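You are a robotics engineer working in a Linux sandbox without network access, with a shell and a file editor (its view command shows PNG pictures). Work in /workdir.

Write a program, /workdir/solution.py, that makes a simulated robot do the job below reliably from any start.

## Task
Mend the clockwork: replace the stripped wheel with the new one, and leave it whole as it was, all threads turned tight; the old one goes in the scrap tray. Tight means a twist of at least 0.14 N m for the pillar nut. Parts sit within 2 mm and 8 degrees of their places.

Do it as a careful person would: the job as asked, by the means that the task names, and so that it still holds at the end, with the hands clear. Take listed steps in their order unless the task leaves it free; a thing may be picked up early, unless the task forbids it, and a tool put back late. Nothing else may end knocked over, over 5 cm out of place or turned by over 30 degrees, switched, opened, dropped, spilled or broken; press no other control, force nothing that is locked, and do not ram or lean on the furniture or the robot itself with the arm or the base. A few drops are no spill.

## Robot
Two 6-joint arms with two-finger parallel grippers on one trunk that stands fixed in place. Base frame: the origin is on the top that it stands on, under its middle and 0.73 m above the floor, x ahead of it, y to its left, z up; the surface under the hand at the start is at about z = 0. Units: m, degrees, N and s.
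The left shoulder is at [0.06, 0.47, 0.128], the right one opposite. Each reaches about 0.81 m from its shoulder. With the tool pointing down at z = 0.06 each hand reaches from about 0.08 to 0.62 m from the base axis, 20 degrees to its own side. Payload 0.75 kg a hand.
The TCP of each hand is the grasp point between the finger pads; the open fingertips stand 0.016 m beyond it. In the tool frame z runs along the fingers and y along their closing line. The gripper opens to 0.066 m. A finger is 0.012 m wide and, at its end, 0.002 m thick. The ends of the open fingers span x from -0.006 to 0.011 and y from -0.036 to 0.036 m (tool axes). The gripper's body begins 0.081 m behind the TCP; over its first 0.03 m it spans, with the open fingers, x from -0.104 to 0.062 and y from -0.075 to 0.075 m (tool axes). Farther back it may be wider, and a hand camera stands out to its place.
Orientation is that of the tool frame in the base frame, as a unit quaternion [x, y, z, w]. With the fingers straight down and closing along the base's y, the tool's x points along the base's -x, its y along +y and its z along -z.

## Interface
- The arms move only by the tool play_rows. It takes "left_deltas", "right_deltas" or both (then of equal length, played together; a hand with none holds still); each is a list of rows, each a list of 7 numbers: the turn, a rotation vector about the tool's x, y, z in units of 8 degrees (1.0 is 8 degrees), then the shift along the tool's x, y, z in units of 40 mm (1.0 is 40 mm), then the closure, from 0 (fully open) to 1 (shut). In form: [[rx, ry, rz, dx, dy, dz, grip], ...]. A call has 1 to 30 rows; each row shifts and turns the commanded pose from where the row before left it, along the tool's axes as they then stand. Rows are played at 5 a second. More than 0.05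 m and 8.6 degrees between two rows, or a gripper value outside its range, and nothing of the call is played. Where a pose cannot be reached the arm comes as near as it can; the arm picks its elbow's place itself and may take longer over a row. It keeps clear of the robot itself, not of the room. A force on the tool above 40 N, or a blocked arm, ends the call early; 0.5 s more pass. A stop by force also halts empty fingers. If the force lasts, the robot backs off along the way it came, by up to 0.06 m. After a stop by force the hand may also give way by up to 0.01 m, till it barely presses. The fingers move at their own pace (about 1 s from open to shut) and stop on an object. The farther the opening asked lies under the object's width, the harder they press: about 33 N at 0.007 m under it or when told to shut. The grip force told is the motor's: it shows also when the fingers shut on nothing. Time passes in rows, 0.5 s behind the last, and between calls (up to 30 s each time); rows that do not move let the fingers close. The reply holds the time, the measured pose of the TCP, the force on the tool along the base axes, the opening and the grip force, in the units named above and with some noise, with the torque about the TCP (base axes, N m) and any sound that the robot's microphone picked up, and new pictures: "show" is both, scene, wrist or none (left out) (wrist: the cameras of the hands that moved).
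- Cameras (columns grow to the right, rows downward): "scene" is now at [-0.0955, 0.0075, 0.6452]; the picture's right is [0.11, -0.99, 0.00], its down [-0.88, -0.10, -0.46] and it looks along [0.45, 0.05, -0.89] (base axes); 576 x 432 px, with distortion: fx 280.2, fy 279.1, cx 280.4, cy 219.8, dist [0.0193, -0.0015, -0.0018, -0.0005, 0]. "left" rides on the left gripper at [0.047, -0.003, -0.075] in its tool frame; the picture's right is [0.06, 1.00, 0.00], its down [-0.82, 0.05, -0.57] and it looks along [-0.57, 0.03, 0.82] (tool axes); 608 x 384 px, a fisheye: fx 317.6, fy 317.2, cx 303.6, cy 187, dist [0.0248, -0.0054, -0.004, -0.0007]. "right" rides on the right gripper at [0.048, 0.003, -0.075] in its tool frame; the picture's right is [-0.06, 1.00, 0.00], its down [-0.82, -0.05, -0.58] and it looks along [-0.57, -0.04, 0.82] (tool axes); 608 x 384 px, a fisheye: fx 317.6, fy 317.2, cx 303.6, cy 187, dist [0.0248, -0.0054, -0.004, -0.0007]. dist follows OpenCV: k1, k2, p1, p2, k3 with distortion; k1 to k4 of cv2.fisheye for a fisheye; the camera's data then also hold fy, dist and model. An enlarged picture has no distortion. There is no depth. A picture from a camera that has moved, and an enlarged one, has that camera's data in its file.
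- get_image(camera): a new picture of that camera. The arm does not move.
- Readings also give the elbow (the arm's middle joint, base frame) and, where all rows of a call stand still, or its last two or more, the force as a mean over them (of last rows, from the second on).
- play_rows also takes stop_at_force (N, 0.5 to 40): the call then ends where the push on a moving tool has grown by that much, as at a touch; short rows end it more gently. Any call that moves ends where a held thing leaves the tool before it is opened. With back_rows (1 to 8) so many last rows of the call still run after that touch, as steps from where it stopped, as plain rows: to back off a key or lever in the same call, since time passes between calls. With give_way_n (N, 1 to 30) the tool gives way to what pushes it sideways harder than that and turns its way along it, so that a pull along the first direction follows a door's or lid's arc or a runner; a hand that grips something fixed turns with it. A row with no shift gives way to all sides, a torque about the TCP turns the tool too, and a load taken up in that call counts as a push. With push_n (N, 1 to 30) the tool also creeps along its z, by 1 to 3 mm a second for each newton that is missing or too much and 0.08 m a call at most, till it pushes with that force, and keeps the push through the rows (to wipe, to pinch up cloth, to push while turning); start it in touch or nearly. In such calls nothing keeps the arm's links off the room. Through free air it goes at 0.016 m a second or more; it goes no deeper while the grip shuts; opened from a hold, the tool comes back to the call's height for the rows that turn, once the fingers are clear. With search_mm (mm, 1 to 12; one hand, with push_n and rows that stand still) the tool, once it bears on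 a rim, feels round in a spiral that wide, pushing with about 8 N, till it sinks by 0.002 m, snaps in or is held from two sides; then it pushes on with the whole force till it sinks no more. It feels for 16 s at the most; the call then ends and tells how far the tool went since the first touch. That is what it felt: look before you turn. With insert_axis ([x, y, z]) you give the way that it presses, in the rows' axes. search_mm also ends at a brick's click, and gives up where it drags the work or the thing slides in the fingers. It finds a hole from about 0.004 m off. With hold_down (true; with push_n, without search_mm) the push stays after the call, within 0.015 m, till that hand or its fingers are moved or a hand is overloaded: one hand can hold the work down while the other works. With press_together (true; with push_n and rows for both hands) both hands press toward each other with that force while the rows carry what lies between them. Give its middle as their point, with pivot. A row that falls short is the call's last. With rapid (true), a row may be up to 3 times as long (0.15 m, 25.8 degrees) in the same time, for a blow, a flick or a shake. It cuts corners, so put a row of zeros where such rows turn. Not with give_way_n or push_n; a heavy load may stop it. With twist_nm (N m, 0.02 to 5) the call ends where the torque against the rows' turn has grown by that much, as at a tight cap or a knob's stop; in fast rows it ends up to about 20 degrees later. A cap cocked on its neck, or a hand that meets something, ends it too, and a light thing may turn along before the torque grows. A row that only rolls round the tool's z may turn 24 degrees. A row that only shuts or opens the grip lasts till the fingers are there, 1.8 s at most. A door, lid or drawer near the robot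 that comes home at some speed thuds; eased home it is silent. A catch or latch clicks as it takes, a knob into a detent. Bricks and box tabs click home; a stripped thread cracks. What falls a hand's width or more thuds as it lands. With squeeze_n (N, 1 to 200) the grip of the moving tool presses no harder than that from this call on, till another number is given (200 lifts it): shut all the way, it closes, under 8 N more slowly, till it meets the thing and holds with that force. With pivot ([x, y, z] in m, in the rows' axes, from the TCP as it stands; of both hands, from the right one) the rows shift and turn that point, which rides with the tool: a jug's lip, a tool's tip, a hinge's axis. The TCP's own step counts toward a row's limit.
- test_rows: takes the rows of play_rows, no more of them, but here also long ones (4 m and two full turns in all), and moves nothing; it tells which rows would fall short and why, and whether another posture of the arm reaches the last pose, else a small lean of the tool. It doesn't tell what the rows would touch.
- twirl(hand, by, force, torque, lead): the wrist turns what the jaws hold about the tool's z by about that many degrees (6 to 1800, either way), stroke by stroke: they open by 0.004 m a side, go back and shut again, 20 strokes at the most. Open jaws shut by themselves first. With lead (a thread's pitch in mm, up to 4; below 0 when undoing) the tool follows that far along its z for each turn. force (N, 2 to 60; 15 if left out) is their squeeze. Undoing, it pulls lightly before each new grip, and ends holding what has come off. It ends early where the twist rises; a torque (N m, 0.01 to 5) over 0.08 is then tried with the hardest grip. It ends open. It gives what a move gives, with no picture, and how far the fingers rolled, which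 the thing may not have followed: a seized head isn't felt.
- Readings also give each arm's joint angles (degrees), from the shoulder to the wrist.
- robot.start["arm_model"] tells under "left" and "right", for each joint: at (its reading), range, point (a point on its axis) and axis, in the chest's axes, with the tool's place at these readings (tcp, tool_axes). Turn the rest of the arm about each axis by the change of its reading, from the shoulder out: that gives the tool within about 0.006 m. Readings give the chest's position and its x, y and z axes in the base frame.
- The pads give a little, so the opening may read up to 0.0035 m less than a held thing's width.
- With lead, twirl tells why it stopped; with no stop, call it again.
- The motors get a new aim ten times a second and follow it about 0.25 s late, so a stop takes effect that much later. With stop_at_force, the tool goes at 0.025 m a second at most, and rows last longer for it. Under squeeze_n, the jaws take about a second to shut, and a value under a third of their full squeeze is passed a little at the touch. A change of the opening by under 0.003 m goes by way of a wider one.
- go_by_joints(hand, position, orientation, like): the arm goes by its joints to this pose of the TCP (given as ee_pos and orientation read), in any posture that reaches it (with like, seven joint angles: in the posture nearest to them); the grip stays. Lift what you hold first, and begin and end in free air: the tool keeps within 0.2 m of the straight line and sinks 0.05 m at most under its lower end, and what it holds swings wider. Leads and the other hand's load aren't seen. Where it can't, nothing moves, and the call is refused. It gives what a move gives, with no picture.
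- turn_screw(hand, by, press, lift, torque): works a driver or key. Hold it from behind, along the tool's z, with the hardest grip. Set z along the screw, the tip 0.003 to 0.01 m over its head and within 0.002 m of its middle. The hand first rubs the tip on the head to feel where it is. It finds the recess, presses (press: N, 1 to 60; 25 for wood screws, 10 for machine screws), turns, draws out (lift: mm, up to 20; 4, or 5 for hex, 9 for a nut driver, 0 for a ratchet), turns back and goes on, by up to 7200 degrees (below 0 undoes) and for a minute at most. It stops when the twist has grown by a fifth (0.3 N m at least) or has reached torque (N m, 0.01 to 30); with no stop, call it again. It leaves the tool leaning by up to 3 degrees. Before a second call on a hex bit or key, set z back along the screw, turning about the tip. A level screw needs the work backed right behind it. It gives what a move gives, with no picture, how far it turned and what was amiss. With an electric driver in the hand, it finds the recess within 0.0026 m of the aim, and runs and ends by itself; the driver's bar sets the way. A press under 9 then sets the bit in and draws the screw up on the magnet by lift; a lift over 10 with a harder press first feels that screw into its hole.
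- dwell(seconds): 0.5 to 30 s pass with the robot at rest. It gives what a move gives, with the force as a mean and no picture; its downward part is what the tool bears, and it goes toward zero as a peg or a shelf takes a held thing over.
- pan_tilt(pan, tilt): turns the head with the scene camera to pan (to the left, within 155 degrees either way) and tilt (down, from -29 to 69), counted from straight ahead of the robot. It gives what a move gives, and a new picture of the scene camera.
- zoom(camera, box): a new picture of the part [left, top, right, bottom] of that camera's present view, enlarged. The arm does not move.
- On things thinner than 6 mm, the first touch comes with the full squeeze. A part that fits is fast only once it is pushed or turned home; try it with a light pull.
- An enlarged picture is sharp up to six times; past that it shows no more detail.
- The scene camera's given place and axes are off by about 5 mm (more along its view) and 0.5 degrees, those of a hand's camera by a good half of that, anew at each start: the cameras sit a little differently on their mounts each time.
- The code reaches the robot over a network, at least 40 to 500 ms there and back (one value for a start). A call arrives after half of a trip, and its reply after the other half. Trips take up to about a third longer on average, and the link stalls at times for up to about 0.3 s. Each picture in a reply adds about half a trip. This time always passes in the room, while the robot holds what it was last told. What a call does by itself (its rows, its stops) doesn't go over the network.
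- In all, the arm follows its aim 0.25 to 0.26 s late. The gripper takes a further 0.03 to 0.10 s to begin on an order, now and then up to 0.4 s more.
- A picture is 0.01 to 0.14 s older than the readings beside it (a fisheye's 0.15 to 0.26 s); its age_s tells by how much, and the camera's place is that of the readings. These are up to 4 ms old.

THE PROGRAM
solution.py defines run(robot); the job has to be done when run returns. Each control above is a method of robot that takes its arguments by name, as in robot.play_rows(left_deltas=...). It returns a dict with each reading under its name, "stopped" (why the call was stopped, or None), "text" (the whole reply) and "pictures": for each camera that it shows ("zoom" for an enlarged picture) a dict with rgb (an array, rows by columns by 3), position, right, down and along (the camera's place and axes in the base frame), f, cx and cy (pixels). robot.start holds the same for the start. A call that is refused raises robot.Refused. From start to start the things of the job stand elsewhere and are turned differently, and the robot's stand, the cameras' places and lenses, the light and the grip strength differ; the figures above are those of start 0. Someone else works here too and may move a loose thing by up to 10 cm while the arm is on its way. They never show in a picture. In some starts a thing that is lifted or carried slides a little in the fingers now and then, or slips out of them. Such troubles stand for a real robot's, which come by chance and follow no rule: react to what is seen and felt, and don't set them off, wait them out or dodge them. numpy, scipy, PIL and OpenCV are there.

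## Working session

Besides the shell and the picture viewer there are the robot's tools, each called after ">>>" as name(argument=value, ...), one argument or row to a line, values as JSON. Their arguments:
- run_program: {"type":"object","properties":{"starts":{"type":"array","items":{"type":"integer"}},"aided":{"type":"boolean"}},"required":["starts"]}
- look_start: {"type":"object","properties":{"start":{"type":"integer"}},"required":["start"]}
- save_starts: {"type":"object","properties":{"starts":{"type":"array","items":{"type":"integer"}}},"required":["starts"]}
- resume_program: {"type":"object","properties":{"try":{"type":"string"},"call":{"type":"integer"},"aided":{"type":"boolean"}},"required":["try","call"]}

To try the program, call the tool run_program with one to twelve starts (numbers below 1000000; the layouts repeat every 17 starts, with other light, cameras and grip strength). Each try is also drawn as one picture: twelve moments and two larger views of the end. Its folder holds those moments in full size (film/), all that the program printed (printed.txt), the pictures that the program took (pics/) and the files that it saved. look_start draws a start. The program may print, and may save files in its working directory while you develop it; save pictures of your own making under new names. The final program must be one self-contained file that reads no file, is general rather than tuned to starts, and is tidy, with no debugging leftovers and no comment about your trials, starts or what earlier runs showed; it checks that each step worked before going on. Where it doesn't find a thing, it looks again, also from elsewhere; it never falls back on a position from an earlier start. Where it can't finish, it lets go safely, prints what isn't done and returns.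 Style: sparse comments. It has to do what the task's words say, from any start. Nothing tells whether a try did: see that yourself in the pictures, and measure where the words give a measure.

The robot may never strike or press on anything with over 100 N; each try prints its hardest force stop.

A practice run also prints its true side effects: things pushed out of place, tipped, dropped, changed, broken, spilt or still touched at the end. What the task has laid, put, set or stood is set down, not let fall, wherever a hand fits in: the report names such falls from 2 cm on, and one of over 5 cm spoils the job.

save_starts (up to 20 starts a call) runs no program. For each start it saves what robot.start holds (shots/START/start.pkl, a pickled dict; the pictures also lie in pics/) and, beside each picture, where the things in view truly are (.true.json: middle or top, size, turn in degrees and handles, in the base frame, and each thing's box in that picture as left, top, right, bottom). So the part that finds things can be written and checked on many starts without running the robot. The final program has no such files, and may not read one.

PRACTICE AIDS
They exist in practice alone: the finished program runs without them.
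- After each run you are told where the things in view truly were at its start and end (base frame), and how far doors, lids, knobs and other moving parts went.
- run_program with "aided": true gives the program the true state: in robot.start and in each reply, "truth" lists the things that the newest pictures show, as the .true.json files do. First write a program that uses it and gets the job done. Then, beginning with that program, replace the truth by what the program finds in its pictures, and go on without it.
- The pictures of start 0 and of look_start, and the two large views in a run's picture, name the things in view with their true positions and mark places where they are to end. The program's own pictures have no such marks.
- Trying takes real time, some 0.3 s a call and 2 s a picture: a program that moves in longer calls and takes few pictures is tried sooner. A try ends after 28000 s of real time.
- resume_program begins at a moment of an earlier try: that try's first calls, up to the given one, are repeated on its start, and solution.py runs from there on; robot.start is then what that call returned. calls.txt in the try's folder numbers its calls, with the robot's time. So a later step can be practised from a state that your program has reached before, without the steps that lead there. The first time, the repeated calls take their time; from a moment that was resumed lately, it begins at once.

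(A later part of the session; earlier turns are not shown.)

```bash
cd /workdir && cat src/f_job.py src/z_run.py
```

```text
# ---------------------------------------------------------------- the job

TRAVEL_HEIGHT = 88.0
PARKED = {"left": hand_down(130, 290, 320, -70), "right": hand_down(130, -290, 320, 70)}
POSSIBLE, LIKELY, SURE = 0.33, 0.45, 0.62  # how well a part's edges must match
SNUG, TIGHT_ENOUGH, TIGHT = 0.15, 0.18, 0.26  # N m


def cramp(clearance):
    return (np.maximum(0, 22 - np.array(clearance)) / 5) ** 2


class Job:
    def __init__(self, robot):
        self.robot = robot
        self.bench = Bench(robot)
        self.arms = self.right, self.left = Arm(robot, "right"), Arm(robot, "left")
        self.frame = frame = Thing("frame", FRAME, self.bench)
        self.block, self.tray = Thing("block", BLOCK, self.bench), Thing("scrap tray", TRAY, self.bench)
        self.fixtures = [self.frame, self.block, self.tray]
        self.nuts = [Nut("near nut", frame, PILLARS[0]), Nut("far nut", frame, PILLARS[1])]
        self.bridge = Bridge(frame)
        self.old = Arbor("stripped wheel", THIRD_WHEEL, frame, 0, 24, 90, (0, 37, 125))
        self.new = Arbor("new wheel", THIRD_WHEEL, frame, 0, 24, 90, (0, 37, 125))
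        self.fourth = Arbor("fourth wheel", FOURTH_WHEEL, frame, 1, 24, 120, (0, 48, 123))
        self.escape = Arbor("escape wheel", ESCAPE_WHEEL, frame, 2, 26, 72, (0, 60, 120))
        self.anchor = Arbor("anchor", ANCHOR, frame, 3, 27, 360, (0, 80, 90))
        self.new.on, self.new.lost, self.new.seated = self.bench, True, False
        self.stack = [self.new, self.fourth, self.escape, self.anchor, self.bridge, *self.nuts]
        self.parts = [self.old, *self.stack]
        self.anchor_set = self.bridge_tried = False

    def shapes_of(self, thing):
        return thing.shapes + [shape for part in self.parts if part.on is thing
                               for shape in placed(part.shapes, part.local)]

    def others(self, part):
        return [thing for thing in self.fixtures + self.parts if thing is not part and not thing.lost]

    def fixture_under(self, part):
        return next((thing for thing in self.fixtures if thing.is_under(part.at)), None)

    def hunt(self, part, picture, near, reach):
        known = [shape for thing in self.others(part) for shape in placed(thing.shapes, thing.pose)]
        for other in self.parts:
            if other is not part and other.on is self.bench and not other.lost and not other.astray:
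                picture.cover_shapes(other.shapes, inv(picture.camera) @ other.pose)
        fit = self.pick(part, picture, near, reach, known)
        trace("hunt", part.name, np.array(near), fit.score, carry(fit.pose, part.middle), tilt_of(fit.pose), heading(fit.pose[:3, 2]))
        return fit

    def pick(self, part, picture, near, reach, known):
        return max(picture.hunt(part, near, reach, known), key=lambda f: f.score)

    # Finding things with the head camera

    def find_oblong(self, thing):
        size = 2 * thing.shapes[0].outline[2] + 4
        places = [rough for rough in self.bench.oblongs(size, red=thing is self.tray)
                  if not any(other is not thing and other.is_under(rough[:3, 3]) for other in self.fixtures)]
        best, view = Fit(None), None
        for rough in places[:3] if thing.lost else [thing.pose, *places[:3]]:
            picture = self.bench.view(rough[:2, 3], 100, 135)
            poses = spun(rough, [half + a for half in (0, 180) for a in range(-9, 10, 3)])
            poses = [pose for pose in poses if thing.lost or pose[:3, 0] @ thing.pose[:3, 0] > 0]
            fit = picture.locate(self.shapes_of(thing), poses, (8, 8, 8, 0.5, 0.5, 3), 24, 5)
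            trace("oblong", thing.name, fit.score, fit.pose[:3, 3], heading(fit.pose[:3, 0]), tilt_of(fit.pose))
            if fit.score > best.score:
                best, view = fit, picture
            if best.score > 0.55:
                break
        if best.score < 0.36:
            return False
        if thing is self.frame and thing.lost:
            self.bench.level(view, best.pose)
        thing.put(self.bench, upright(best.pose))
        return True

    def find_part(self, part, least):
        bench = self.bench
        last = bench.seen_at(self.frame.pose[:3, 3] if part.local is None else part.at, 0)[:2]
        likely = bench.changed & bench.top | bench.small_things() & (part is self.new)
        if part.local is not None:
            likely |= np.linalg.norm(GRID - last, axis=2) < part.radius
        best = Fit(np.eye(4))
        for patch in sorted(patches(distance_from(likely) < 7), key=lambda p: norm(GRID[p].mean(0) - last))[:12]:
            middle = np.r_[GRID[patch].mean(0), 0]
            height = 40 if self.frame.is_under(bench.seen_at(middle, 40)) else 12
            reach = np.linalg.norm(GRID[patch] - middle[:2], axis=1).max()
            fit = self.hunt(part, bench.view_of(patch), bench.seen_at(middle, height), reach)
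            best = max(best, fit, key=lambda f: f.score)
            if best.score > SURE:
                break
        if best.score < least:
            return False
        if part.on in self.fixtures and norm(bench.seen_at(carry(best.pose, part.middle), 0)[:2] - last) < 14:
            return True
        part.put(bench, best.pose)
        part.astray = best.score < LIKELY or tilt_of(part.pose) > 20 or self.fixture_under(part) is not None
        if not self.fixture_under(part):
            pose = part.pose if part.astray else upright(part.pose @ shift(*part.middle), part.at[2]) @ shift(*-part.middle)
            part.put(bench, part.grounded(pose, bench.seen_at(part.at, 100) - part.at))
        return True

    def survey(self, things):
        """With the arms out of the way, chart the table and look for these things."""
        for arm in self.arms:
            self.park(arm)
        for pan, tilt, least in ((0, 66, LIKELY), (-30, 62, LIKELY), (30, 62, LIKELY), (0, 69, POSSIBLE)):
            self.bench.turn_head(pan, tilt)
            self.bench.chart()
            things = [thing for thing in things
                      if not (self.find_oblong(thing) if thing in self.fixtures
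                              else not self.frame.lost and self.find_part(thing, least))]
            if not things:
                return

    # Moving about

    def unfold(self):
        for arm in self.arms:
            x, y, z = arm.read[:3, 3]
            up = max(0, 330 - z) if arm.stretch(arm.read) < 420 else 0
            arm.glide(shift(-5, 0, up) @ arm.read, shift(min(-30, 235 - x), 0, up) @ arm.read)
        for arm in 2 * sorted(self.arms, key=lambda arm: -arm.stretch(arm.read)):
            if not self.is_parked(arm):
                arm.go_by_joints(PARKED[arm.side])
        for arm in self.arms:
            self.park(arm)
            for beside in (50, -50, 0):
                if arm.find_mount():
                    break
                arm.glide(PARKED[arm.side] @ shift(beside))
            else:
                raise Trouble(f"the {arm.side} camera does not show its fingers")

    def raised(self, arm, hand):
        lowest = carry(hand, PINCH)[2]
        if arm.part:
            lowest = min(lowest, carry(hand @ arm.part.local, arm.part.corners)[:, 2].min())
        return shift(z=max(0, TRAVEL_HEIGHT - lowest)) @ hand

    def route(self, arm, goal):
        """Up, across by the way that leaves enough room, and down."""
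        start, end = self.raised(arm, arm.pose), self.raised(arm, goal)
        enough = min(self.bench.clearance(start), self.bench.clearance(end), 20) - 3
        side = np.sign(arm.shoulder[1])
        vias = [shift(x - T[0, 3], y * side - T[1, 3]) @ T
                for x in (140, 190, 240) for y in (0, 100, 170, 240) for T in (start, end)]
        vias.sort(key=lambda T: norm((T - start)[:3, 3]) + norm((T - end)[:3, 3]))
        ways = [[end]] + [[via, end] for via in vias]
        way = max(ways, key=lambda way: min(enough, *map(self.bench.clearance, arm.path(start, way))))
        return [*map(arm.drawn_in, [start, *way]), goal]

    def travel(self, arm, goal):
        arm.glide(*self.route(arm, arm.drawn_in(goal)))

    def is_parked(self, arm):
        return norm((arm.pose - PARKED[arm.side])[:3, 3]) < 60

    def park(self, arm):
        try:
            if not self.is_parked(arm):
                self.travel(arm, PARKED[arm.side])
        except NoWay:
            arm.go_by_joints(PARKED[arm.side])
            if not self.is_parked(arm):
                raise

    def easiest(self, arm, hands, costs=0.0):
        """The number of the hand pose in reach that costs least and has most room."""
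        room = np.array([self.bench.clearance(hand) for hand in hands])
        order = np.argsort(costs + cramp(room), kind="stable")
        for k in order[room[order] > 0][:100]:
            if arm.can_reach(*self.route(arm, hands[k])):
                trace("easiest", k, hands[k][:3, 3], arm.yaw_of(hands[k]), 180 - tilt_of(hands[k]), self.bench.clearance(hands[k]))
                return k
        raise NoWay(f"the {arm.side} hand cannot get there")

    # Looking with a hand camera

    def look(self, arm, view=HAND_VIEW):
        """A picture with the held part measured and then blanked out."""
        picture = arm.look(view)
        if arm.part:
            self.see_held(arm, picture)
            picture.cover_shapes(arm.part.shapes, inv(arm.mount) @ arm.part.local)
        return picture

    def see_held(self, arm, picture):
        part = arm.part
        if arm.is_empty:
            raise Trouble(f"the {part.name} has left the fingers")
        back = inv(arm.mount)
        fit = picture.fit(part.shapes, back @ part.local, (0.8, 0.3, 0.4, 0.3, 0.7, 3), 8, axes=back[:3, :3])
        fit.pose = arm.mount @ fit.pose
        slid = [pose for tip in range(-12, 13, 4) for down in (0, 3, 6) for pose in
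                spun(shift(*PINCH + down * Z) @ turn(Y, tip) @ shift(*-PINCH) @ part.local, part.twists)]
        other = picture.locate(part.shapes, slid, (2, 0.5, 1.5, 0.5, 2.5, 4), 4, 6, camera=arm.mount)
        trace("held", part.name, fit.score, step_between(part.local, fit.pose), other.score, step_between(part.local, other.pose), arm.gap)
        fit = other if other.score > 1.15 * fit.score + 0.02 else fit
        if fit.score > 0.25:
            part.local = fit.pose

    def fix(self, arm):
        """Correct the hand's pose from a picture of the frame."""
        picture = self.look(arm, HAND_VIEW if arm.fixed else WIDE_VIEW)
        shapes, T = self.shapes_of(self.frame), inv(picture.camera) @ self.frame.pose
        fit = picture.find(shapes, [T], (3, 0.5), 20, 2)
        if fit.score < 0.45 or not arm.fixed:
            poses = [T @ shift(z=z) @ turn(Z, a) for z in (-8, 0, 8) for a in range(-8, 9, 2)]
            rough = picture.find(shapes, poses, (10, 4), 90, 5, 3)
            fit = max(fit, picture.fit(shapes, rough.pose, (10, 4), 6), key=lambda f: f.score)
        pose = self.frame.pose @ inv(arm.mount @ fit.pose)
        trace("fix", fit.score, step_between(arm.pose, pose))
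        if fit.score < 0.33:
            raise Missing(self.frame)
        arm.correct(pose)
        picture.camera = arm.pose @ arm.mount
        return picture

    def see(self, thing, picture, poses, spread, reach):
        fit = picture.locate(thing.shapes, poses, spread, reach, 5)
        trace("see", thing.name, fit.score, step_between(thing.pose, fit.pose), fit.pose[:3, 3], tilt_of(fit.pose), heading(fit.pose[:3, 0]))
        if fit.score < (0.25 if thing.astray else 0.33):
            raise Missing(thing)
        thing.put(thing.on, fit.pose)

    def see_standing(self, part, picture):
        """Measure how an arbor leans and is turned in its hole."""
        leans = [np.eye(4)] + [turn((x, y, 0), 7) for x, y in ring(1, 6)]
        poses = [pose for lean in leans for pose in
                 spun(upright(part.pose, part.pose[2, 3]) @ lean, np.arange(0, part.period, 8) - part.period / 2)]
        self.see(part, picture, poses, (0.6, 0.6, 0.6, 5, 5, 6), 1.5)

    def see_bridge(self, picture):
        """Measure how the bridge lies on its pillars."""
        home = self.frame.pose @ self.bridge.home
        middle = shift(*np.mean(PILLARS, 0))
        leans = [np.eye(4)] + [turn((x, y, 0), a) for x, y in ring(1, 8) for a in (4, 8)]
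        poses = [home @ shift(z=z) @ middle @ lean @ inv(middle) for z in (0, 2.5, 5) for lean in leans]
        self.see(self.bridge, picture, poses, (0.3, 0.3, 1.5, 2, 2, 0.6), 1)

    def sight(self, arm, thing, first=False):
        """Bring the hand and the thing that it works at into one picture."""
        if thing is self.frame:
            return self.fix(arm)
        picture = self.look(arm, WIDE_VIEW if first else HAND_VIEW)
        covered = picture.covered.copy()
        for part in self.parts:
            if part.on is thing:
                picture.cover_shapes(part.shapes, inv(picture.camera) @ part.pose)
        if thing.astray:
            self.see(thing, picture, spun(thing.pose, range(-10, 11, 5)), (3, 2), 20 if first else 3)
        elif first:
            self.see(thing, picture, spun(thing.pose, (0, -3, 3)), (4, 4, 2, 0.6, 0.6, 2), 16)
        else:
            self.see(thing, picture, [thing.pose], (1.5, 1.5, 0.8, 0.3, 0.3, 0.6), 3)
        picture.covered = covered
        return picture

    def meet_frame(self, arm):
        lean = 0 if arm is self.right else 12
        self.travel(arm, self.frame.pose @ turn(Z, arm.usual_yaw) @ hand_down(-45, 0, 135, 0, lean))
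        self.fix(arm)

    def inspect(self, arm, part):
        """Look from above at how a stray part lies."""
        hands = [pinch_at(np.r_[part.at[:2], TRAVEL_HEIGHT + 4], arm.usual_yaw + yaw)
                 for yaw in np.roll([0, 70, -70, 130, -130], -len(part.failed_grips))]
        hand = hands[self.easiest(arm, hands)]
        arm.open_to(FULL_GAP)
        self.travel(arm, hand)
        fit = self.hunt(part, self.look(arm), part.at, 25)
        if fit.score < POSSIBLE:
            part.failed_grips.append(hand)
            raise Missing(part)
        part.put(self.bench, fit.pose)

    # Taking and placing

    def close_on(self, arm, part, squeeze=200):
        arm.open_to(0, squeeze)
        trace("closed", part.name, arm.gap)
        if not 0.55 * part.width < arm.gap < part.width + 2.5:
            arm.open_to(max(part.opening, arm.gap + 6))
            raise Missing(part)

    def grasp(self, arm, part):
        self.close_on(arm, part)
        local = inv(arm.pose) @ part.pose
        square = swing(local[:3, 2], local[:3, 2] * (1, 0, 1)) @ local
        hold = part.hold_near(carry(inv(local), PINCH))
        square[:3, 3] += carry(local, hold) * (1, 0, 1) - carry(square, hold)
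        arm.part, part.on, part.local = part, arm, square
        part.seated, part.astray, part.failed_grips = False, False, []

    def release(self, arm, on, pose):
        part = arm.part
        arm.relax()
        arm.open_to(part.opening)
        arm.part = None
        part.put(on, pose)

    def crowding(self, part, hand, relief):
< truncated lines 308-437 >
...own(0, 0, 0, arm.usual_yaw, np.clip(part.lean, -32, 42)) @ part.local
        if part.period == 360 and tilt_of(level) < 15:
            level = turn(Z, -heading(level[:3, 0])) @ level
        ways = [part.grounded(turn(Z, a) @ level) for a in (0, -60, 60, -110, 110, 180)]
        poses = [shift(*at - carry(T, part.middle)[:2]) @ T for at in spots[:400:3] for T in ways]
        costs = 0.0
        if tilt_of(level) > 15:  # it will tip over, and the next grip has to come from that side
            costs = cramp([self.bench.clearance(pinch_at(T[:3, 3], heading(T[:3, 2]), 40)) for T in poses])
        pose = poses[self.easiest(arm, [pose @ inv(part.local) for pose in poses], costs)]
        self.travel(arm, pose @ inv(part.local) @ shift(z=-50))
        if not self.bench.is_bare(self.look(arm, WIDE_VIEW), carry(pose, part.middle)[:2], radius - 14):
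            raise Trouble("something lies on the spot")
        may_tip = abs(part.lean) > 12 or isinstance(part, Arbor)
        self.set_down(arm, pose, self.bench)
        if may_tip:
            part.lost = part.astray = True
            self.survey([part])
        else:
            self.sight(arm, part, first=True)

    def stand_in_block(self, arm):
        part = arm.part
        if self.block.lost:
            raise Missing(self.block)
        used = [p.local[:2, 3] for p in self.parts if p.on is self.block]
        holes = [carry(self.block.pose, (*at, BLOCK_TOP - HOLE_DEPTH)) for at in BLOCK_HOLES
                 if all(norm(at - other) > 10 for other in used)]
        holes.sort(key=lambda at: -at[1] + 200 * (norm((at - self.new.pose[:3, 3])[:2]) < 70))
        poses = [shift(*at) @ turn(Z, a) for a in (0, -25, 25, -50, 60, -100, 120, 180) for at in holes]
        seat = inv(self.block.pose) @ poses[self.easiest(arm, [pose @ inv(part.local) for pose in poses])]
        self.insert(arm, self.block, upright(seat, seat[2, 3]))
        arm.rise(25)
        self.see_standing(part, self.sight(arm, self.block))

    def scrap(self, arm):
        part = arm.part
        if self.tray.lost:
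            raise Missing(self.tray)
        ways = [part.grounded(hand_down(0, 0, 0, yaw, lean) @ part.local)
                for lean in (0, -12, 12) for yaw in (-90, -60, -30, 0, -130)]
        poses = [shift(*self.tray.pose[:2, 3] - carry(T, part.middle)[:2], TRAY_FLOOR) @ T for T in ways]
        place = inv(self.tray.pose) @ poses[self.easiest(arm, [pose @ inv(part.local) for pose in poses])]
        self.travel(arm, shift(z=70) @ self.tray.pose @ place @ inv(part.local))
        self.sight(arm, self.tray, first=True)
        self.set_down(arm, self.tray.pose @ place, self.tray)
        pose = part.pose
        self.survey([self.tray])
        if not (self.tray.is_under(carry(pose, part.middle)) and self.bench.is_filled(self.tray.pose)):
            part.put(self.bench, pose)
            part.lost = True
            raise Missing(part)

    # Nuts

    def on_nut(self, nut, yaw, up=0.0):
        return pinch_at(carry(nut.pose, nut.hold) + up * Z, yaw)

    def stroke_ends(self, arm, nut):
        """How far the hand can turn either way over a nut."""
        ends = []
        for step in (-4, 4):
            yaw = 90
            while (abs(yaw + step - arm.bearing(nut.pose)) < 165
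                   and self.bench.clearance(self.on_nut(nut, yaw + step)) > 10):
                yaw += step
            while abs(yaw - 90) > 20 and not arm.can_reach(self.on_nut(nut, yaw)):
                yaw -= 4 * step
            ends.append(yaw)
        trace("stroke ends", ends)
        return ends

    def swing_back(self, arm, nut, yaw):
        """Turn the open fingers about a nut, above the pivots that stand out of the bridge."""
        arm.open_to(44)
        if carry(arm.pose, PINCH)[2] < THREAD_TOP + 1:
            arm.rise(5)
        back = arm.yaw_of(arm.pose) - yaw
        arm.play([arm.aim @ turn(Z, back * k / 3) for k in (1, 2, 3)], rapid=True)
        arm.settle(self.on_nut(nut, yaw), side=1.3)

    def regrip(self, arm, nut, yaw, squeeze=200):
        self.swing_back(arm, nut, yaw)
        self.close_on(arm, nut, squeeze)

    def roll(self, arm, nut, start, end):
        """Turn the hand about a nut. Tells the clockwise torque that the wrist is left with."""
        yaws = np.linspace(start, end, int(np.ceil(abs(end - start) / 23)) + 1)[1:]
        arm.play([arm.aim_for(self.on_nut(nut, yaw, 0.5 if end > start else -1)) for yaw in yaws], rapid=True)
        return arm.twist

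    def wind(self, arm, nut, start, end):
        twist = self.roll(arm, nut, start, end)
        height = np.clip(nut.local[2, 3] + (end - start) / 360 * PITCH, BRIDGE_TOP, THREAD_TOP)
        nut.local = shift(*nut.home[:2, 3], height)
        trace("wound", end - start, arm.gap, twist, arm.push, carry(arm.pose, PINCH)[2], [(t["yaw"], t["foot_top_z"][0]) for t in _REC[0].truth or [] if "nut" in t["name"]])
        return twist

    def unscrew(self, nut):
        """Each new grip settles on the knurl, so the strokes are whole eighths of a turn."""
        arm = self.right
        self.reach_for(arm, nut)
        low, high = self.stroke_ends(arm, nut)
        nut.seated = False
        to_go, full = max(12, round(8 * (THREAD_TOP - nut.local[2, 3]) / PITCH) + 4), max(1, (high - low) // 45)
        while to_go:
            stroke = to_go % full or full
            self.regrip(arm, nut, low)
            height = arm.read[2, 3]
            self.wind(arm, nut, low, low + 45 * stroke)
            to_go, risen = to_go - stroke, arm.read[2, 3] - height
            if to_go < 10 and risen > 2.5:
                nut.local = shift(z=risen) @ nut.local
                break
        self.lift_out(arm, nut)
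        arm.rise(12)

    def tighten(self, arm, nut):
        """Turn the nut on in small steps with the hardest grip. Tells whether it took the twist."""
        self.swing_back(arm, nut, 132)
        friction = np.mean([self.roll(arm, nut, yaw + 1.5, yaw) for yaw in np.arange(129, 119, -1.5)])
        self.close_on(arm, nut)
        yaw, twists, held = 120, [0.0] * 5, 0.0
        while yaw > 55 and held < TIGHT:
            step = 0.8 if twists[-1] > 0.08 else 1.6
            twists.append(self.roll(arm, nut, yaw, yaw - step) - friction)
            yaw, held = yaw - step, max(held, np.mean(twists[-5:]))
        trace("tightened", friction, np.array(twists[-12:]), len(twists) - 4, held); tr("nut")
        arm.open_to(nut.opening)
        return held > TIGHT_ENOUGH

    def screw_on(self, nut):
        """Run a nut down with a light grip till the fingers slip on it, then tighten it."""
        arm = self.right
        low, high = self.stroke_ends(arm, nut)
        yaw, twists = low, []
        slack = 360 * (nut.local[2, 3] - BRIDGE_TOP) / PITCH - 110
        while slack > -1200:
            if yaw < low + 18:
                yaw = high
                self.regrip(arm, nut, yaw, squeeze=20)
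            step, gap = min(max(slack, 18), yaw - low), arm.gap
            twists.append(self.wind(arm, nut, yaw, yaw - step))
            yaw, slack = yaw - step, slack - step
            if arm.gap > gap + 0.3 or twists[-1] > np.median(twists) + SNUG:
                if self.tighten(arm, nut):
                    return True
                yaw, slack = low, slack - 65
        return False

    # The steps

    def take_off(self, part):
        if isinstance(part, Nut):
            self.unscrew(part)
        else:
            self.take(part)

    def put_away(self, part):
        arm = part.on
        try:
            if part is self.old:
                return self.scrap(arm)
            if isinstance(part, Arbor) and -51 < part.lean < 58:
                return self.stand_in_block(arm)
        except NoWay:
            pass
        self.lay_aside(arm)

    def put_back(self, part):
        arm, is_nut = self.right, isinstance(part, Nut)
        if is_nut and part.on is self.frame:
            self.reach_for(arm, part)
        else:
            self.take(part)
            if part.on is not arm or not part.is_held_square:
                return  # it has to be put down and taken anew
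            seat = shift(z=(THREAD_TOP - BRIDGE_TOP) * is_nut) @ part.home
            if part.period < 360:
                seat = seat @ turn(Z, 180 - heading(inv(part.local)[:3, 1]))
            self.easiest(arm, [self.frame.pose @ seat @ inv(part.local)])
            self.bridge_tried |= part is self.bridge
            self.insert(arm, self.frame, seat)
        tight = not is_nut or self.screw_on(part)
        arm.rise(28 if isinstance(part, Arbor) else 22)
        part.seated = tight and self.sits_home(arm, part)
        if not part.seated:
            if is_nut:
                part.local = part.home
                self.unscrew(part)
            raise Trouble(f"the {part.name} does not sit in its place")

    def sits_home(self, arm, part):
        arm.open_to(44)
        picture = self.fix(arm)
        if part is self.bridge:
            self.see_bridge(picture)
            trace("heights", carry(part.local, lifted(BUSHES + PILLARS, 0))[:, 2] - BRIDGE_LOW)
            return carry(part.local, lifted(BUSHES + PILLARS, 0))[:, 2].max() < BRIDGE_LOW + 1.6
        if isinstance(part, Nut):
            poses = [self.frame.pose @ shift(z=z) @ part.home for z in (0, 2, 4)]
            self.see(part, picture, poses, (0.2, 0.2, 2, 0.5, 0.5, 1), 1)
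        else:
            self.see_standing(part, picture)
        off = inv(part.home) @ part.local
        trace("off", off[:3, 3], tilt_of(off), heading(off[:3, 0]))
        return norm(off[:3, 3]) < 2.6 and tilt_of(off) < 2.2 and (part.period < 360 or abs(heading(off[:3, 0])) < 7)

    def check_train(self, bridge):
        """The bridge would not go on: see whether the arbors under it still stand upright."""
        self.bridge_tried = False
        for part in reversed(self.stack[:self.stack.index(bridge)]):
            self.travel(self.right, self.frame.pose @ part.home @ pinch_at(part.hold + 34 * Z))
            part.seated = False
            part.seated = self.sits_home(self.right, part)

    def set_anchor(self, anchor):
        """The anchor may rock while the nuts are turned. A light pinch on its free arm brings it back."""
        arm, home = self.right, self.frame.pose @ anchor.home
        pinch = home @ pinch_at((-15.3, 6.2, 21.6), 0, 20)
        beside = home @ shift(-7) @ inv(home) @ pinch
        self.travel(arm, shift(z=30) @ beside)
        for _ in range(4):
            arm.open_to(40)
            picture = self.fix(arm)
            picture.cover_shapes(BRIDGE, inv(picture.camera) @ self.bridge.pose)
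            self.see(anchor, picture, spun(home, range(-15, 16, 3)), (0.2, 0.2, 0.2, 0.4, 0.4, 6), 0.5); tr("anchor")
            self.anchor_set = abs(heading(anchor.local[:3, 0])) < 4.5
            if self.anchor_set:
                return
            arm.open_to(18)
            arm.settle(beside)
            self.fix(arm)
            arm.settle(pinch, side=0.5, height=0.6)
            arm.open_to(6, squeeze=4); tr("anchor")
            arm.open_to(18)
            arm.settle(beside, side=2, height=2)
            arm.rise(30)
        raise Trouble("the anchor stands askew")

    def next_step(self):
        """What is to be done next, as things now stand."""
        for arm in self.arms:
            if arm.part:
                return self.put_away, arm.part
        top = next((part for part in reversed(self.parts) if part.on is self.frame), None)
        for part in reversed(self.parts):
            if part.lost:
                return (self.take_off, top) if top in (self.bridge, *self.nuts) else (self.take, part)
            if part.astray:
                buried = top and len(part.failed_grips) > 1 and self.fixture_under(part) is self.frame
                return (self.take_off, top) if buried else (self.take, part)
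        to_fit = [part for part in self.stack if not part.seated]
        if not to_fit:
            return None if self.anchor_set else (self.set_anchor, self.anchor)
        for part in reversed(self.stack[self.stack.index(to_fit[0]) + 1:]):
            if part.on is self.frame:
                return self.take_off, part
        if to_fit[0] is self.bridge and self.bridge_tried:
            return self.take_off if self.bridge.on is self.frame else self.check_train, self.bridge
        return (self.put_back, to_fit[0]) if self.old.on is self.tray else (self.take_off, self.old)

    def recover(self, trouble):
        """Get the hands clear and look for whatever has gone astray."""
        for arm in self.arms:
            if not self.is_parked(arm):
                arm.relax()
            if arm.part and arm.is_empty:
                arm.part.put(self.bench, arm.part.pose)
                arm.part.lost, arm.part.astray, arm.part = True, True, None
            if not arm.part and arm.grip == 1 and arm.gap > 1:
                arm.open_to(arm.gap + 14)
        missed = trouble.thing if isinstance(trouble, Missing) and not trouble.thing.seated else None
        self.survey(self.fixtures + [part for part in self.parts if part.lost or part is missed])

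    def work(self):
        trouble, patience = Missing(self.frame), 16
        for _ in range(90):
            try:
                if trouble:
                    self.recover(trouble)
                if self.frame.lost or self.new.lost and self.bridge.seated:
                    raise Missing(self.frame if self.frame.lost else self.new)
                trouble, step = None, self.next_step()
                if step is None:
                    return
                action, part = step
                trace_step(self, action, part)
                action(part)
            except Trouble as new_trouble:
                trouble, patience = new_trouble, patience - 1
                trace("TROUBLE", trouble); tr("wheel", "anchor", "train", "nut", "block", "tray")
                if not patience:
                    raise

    def finish(self):
        """Let go safely, get the hands clear and tell what is left undone."""
        for arm in self.arms:
            for action in (lambda: arm.part and self.lay_aside(arm), lambda: self.park(arm)):
                try:
                    action()
                except (Trouble, self.robot.Refused) as trouble:
                    print(f"While clearing away: {trouble}")
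        undone = [f"the {part.name} is not fitted" for part in self.stack if not part.seated]
        if self.old.on is not self.tray:
            undone.append("the stripped wheel is not in the scrap tray")
        if not undone and not self.anchor_set:
            undone.append("the anchor may stand askew")
        print("Not done: " + "; ".join(undone) if undone else "The clockwork is mended.")


def run(robot):
    job = Job(robot)
    try:
        job.unfold()
        job.work()
    except (Trouble, robot.Refused) as trouble:
        print(f"Giving up: {trouble}")
    job.finish()
```

```bash
cd /workdir && sed -n 305,440p src/f_job.py
```

```text
        part.put(on, pose)

    def crowding(self, part, hand, relief):
        """How much the fingers would run into what lies round a part."""
        finger = np.concatenate([FINGER[0] + share * (FINGER[1] - FINGER[0]) for share in np.linspace(0, 0.9, 14)])
        points = carry(hand, np.concatenate([(finger + Y * gap / 2) * (1, side, 1) for side in (1, -1)
                                             for gap in np.linspace(part.width, part.opening + 2, 4)]))
        return np.sqrt(np.clip(relief[cell_of(points)] - points[:, 2], 0, 4).sum())

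    def grip_for(self, arm, part):
        """The hand pose for taking a part: square to it and toward the arm's usual yaw, if there is room."""
        costs, hands = zip(*[(cost, hand) for cost, hand in part.grips() if tilt_of(hand) > 128])
        costs += np.array([(180 - tilt_of(hand)) / 10 + abs(wrap(arm.yaw_of(hand) - arm.usual_yaw)) / 60
                           for hand in hands])
        if part.astray or part.failed_grips:
            relief = self.bench.relief(self.others(part), part)
            costs += [1.5 * self.crowding(part, hand, relief) for hand in hands]
            costs += [sum(5 * (norm(step_between(hand, failed)) < 22) for failed in part.failed_grips)
                      for hand in hands]
        return hands[self.easiest(arm, hands, costs)]

    def reach_for(self, arm, part):
        """Bring the open fingers round a part."""
        if part.lost:
            raise Missing(part)
        self.park(self.left if arm is self.right else self.right)
        if not arm.fixed:
            self.meet_frame(arm)
        if part.astray:
            self.inspect(arm, part)
        landmark = part if part.on is self.bench else part.on
        back = 48 if isinstance(part, Arbor) else 36

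        def followed(hand):
            return min((other for _, other in part.grips()), key=lambda other: norm(step_between(hand, other)))

        hand = self.grip_for(arm, part)
        part.failed_grips += [hand] * (landmark is part)
        arm.open_to(part.opening if part.astray else max(part.opening, 34))
        self.travel(arm, hand @ shift(z=-back))
        self.sight(arm, landmark, first=True)
        arm.settle(followed(hand) @ shift(z=22 - back), side=2, height=2)
        picture = self.sight(arm, landmark)
        hand = followed(hand)
        if isinstance(part, Arbor) and landmark is not part:
            self.see_standing(part, picture)
            hand = shift(*carry(part.pose, part.hold) - carry(hand, PINCH)) @ hand
        arm.open_to(part.opening)
        if part.astray or part is self.bridge and part.on is self.bench:
            arm.settle(shift(z=6) @ hand, side=1.0, height=1.5, tilt=0.5)
            arm.lower(hand, beyond=3 if part is self.bridge else -1)
            arm.relax()
        else:
            arm.settle(hand, side=0.9)

    def lift_out(self, arm, part):
        """Grasp a part and raise it a little, seeing to it that the thing under it stays behind."""
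        under = part.on
        if under is self.bench:
            return self.grasp(arm, part)
        self.sight(arm, under)
        self.grasp(arm, part)
        if isinstance(part, Arbor) and tilt_of(part.pose) > 3.5:
            trace("straighten", tilt_of(part.pose))
            straight = upright(part.pose, part.pose[2, 3] + 1) @ inv(part.local)
            arm.nudge(arm.plan(straight, part.local[:3, 3], 0.5, 0.5), free=False)
        place, resting = under.local, inv(under.pose) @ arm.pose
        arm.rise(7)
        try:
            self.sight(arm, under)
            trace("free by", (inv(under.pose) @ arm.pose)[2, 3] - resting[2, 3])
            if (inv(under.pose) @ arm.pose)[2, 3] > resting[2, 3] + 2:
                return
        except Missing:
            pass
        under.local = place
        arm.lower(under.pose @ resting, beyond=6)
        self.release(arm, under, under.pose @ resting @ part.local)
        raise Trouble(f"the {part.name} does not come free")

    def take(self, part):
        """Pick a part up, with the other hand if the usual one cannot get to it."""
        arm, other = self.arms[::-1] if part is self.old else self.arms
        try:
            self.reach_for(arm, part)
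        except NoWay:
            arm = other
            self.reach_for(arm, part)
        self.lift_out(arm, part)
        arm.rise(14)
        arm.rise(18)
        self.look(arm)

    def insert(self, arm, thing, seat):
        """Lower the held part into its seat on a thing, and let go of it."""
        part = arm.part

        def goal(above=0.0, beside=0.0):
            return shift(z=above) @ thing.pose @ seat @ inv(part.local) @ shift(beside)

        for beside in (0, 0, 0.8, -0.8, 0, 1.6, -1.6):
            self.travel(arm, goal(max(35, TRAVEL_HEIGHT - 8 - seat[2, 3]) if thing is self.frame else 55))
            self.sight(arm, thing, first=True)
            arm.settle(goal(part.entry + 9), carry(part.local, part.guides), side=1.5, height=1.5)
            self.sight(arm, thing)
            guides = carry(part.local, part.guides)
            arm.settle(goal(part.entry + 3, beside), guides, side=0.6, height=0.6)
            left_over = arm.lower(goal(0, beside), guides.mean(0))
            trace("inserted", part.name, left_over); tr(part.name.split()[-1])
            if -2.5 < left_over < 1.8:
                return self.release(arm, thing, thing.pose @ seat)
            arm.rise(max(0, part.entry + 4 - left_over))
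        raise NoWay(f"the {part.name} does not go into its place")

    def set_down(self, arm, pose, on):
        part = arm.part
        goal = pose @ inv(part.local)
        arm.settle(shift(z=7) @ goal, side=3, height=1.5)
        arm.lower(goal, beyond=8 if tilt_of(pose) < 15 else 1)
        trace("set down", part.name, part.pose[:3, 3])
        self.release(arm, on, part.pose)
        arm.rise(25)

    def lay_aside(self, arm):
        """Lay the held part on a bare spot of the table, as upright as the hand can turn it."""
        part = arm.part
        radius = 62 if part is self.bridge else 42
        taken = [(p.at, p.radius + 6) for p in self.parts if p.on is self.bench and not p.lost]
        spots = self.bench.free_spots(radius, taken)
        spots = spots[np.abs(np.linalg.norm(spots - arm.shoulder[:2], axis=1) - 370) < 150]
        best = carry(self.frame.pose, (40, 130 if part is self.old else -130, 0))[:2]
        spots = spots[np.argsort(np.linalg.norm(spots - best, axis=1))]
        level = hand_down(0, 0, 0, arm.usual_yaw, np.clip(part.lean, -32, 42)) @ part.local
        if part.period == 360 and tilt_of(level) < 15:
            level = turn(Z, -heading(level[:3, 0])) @ level
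        ways = [part.grounded(turn(Z, a) @ level) for a in (0, -60, 60, -110, 110, 180)]
```

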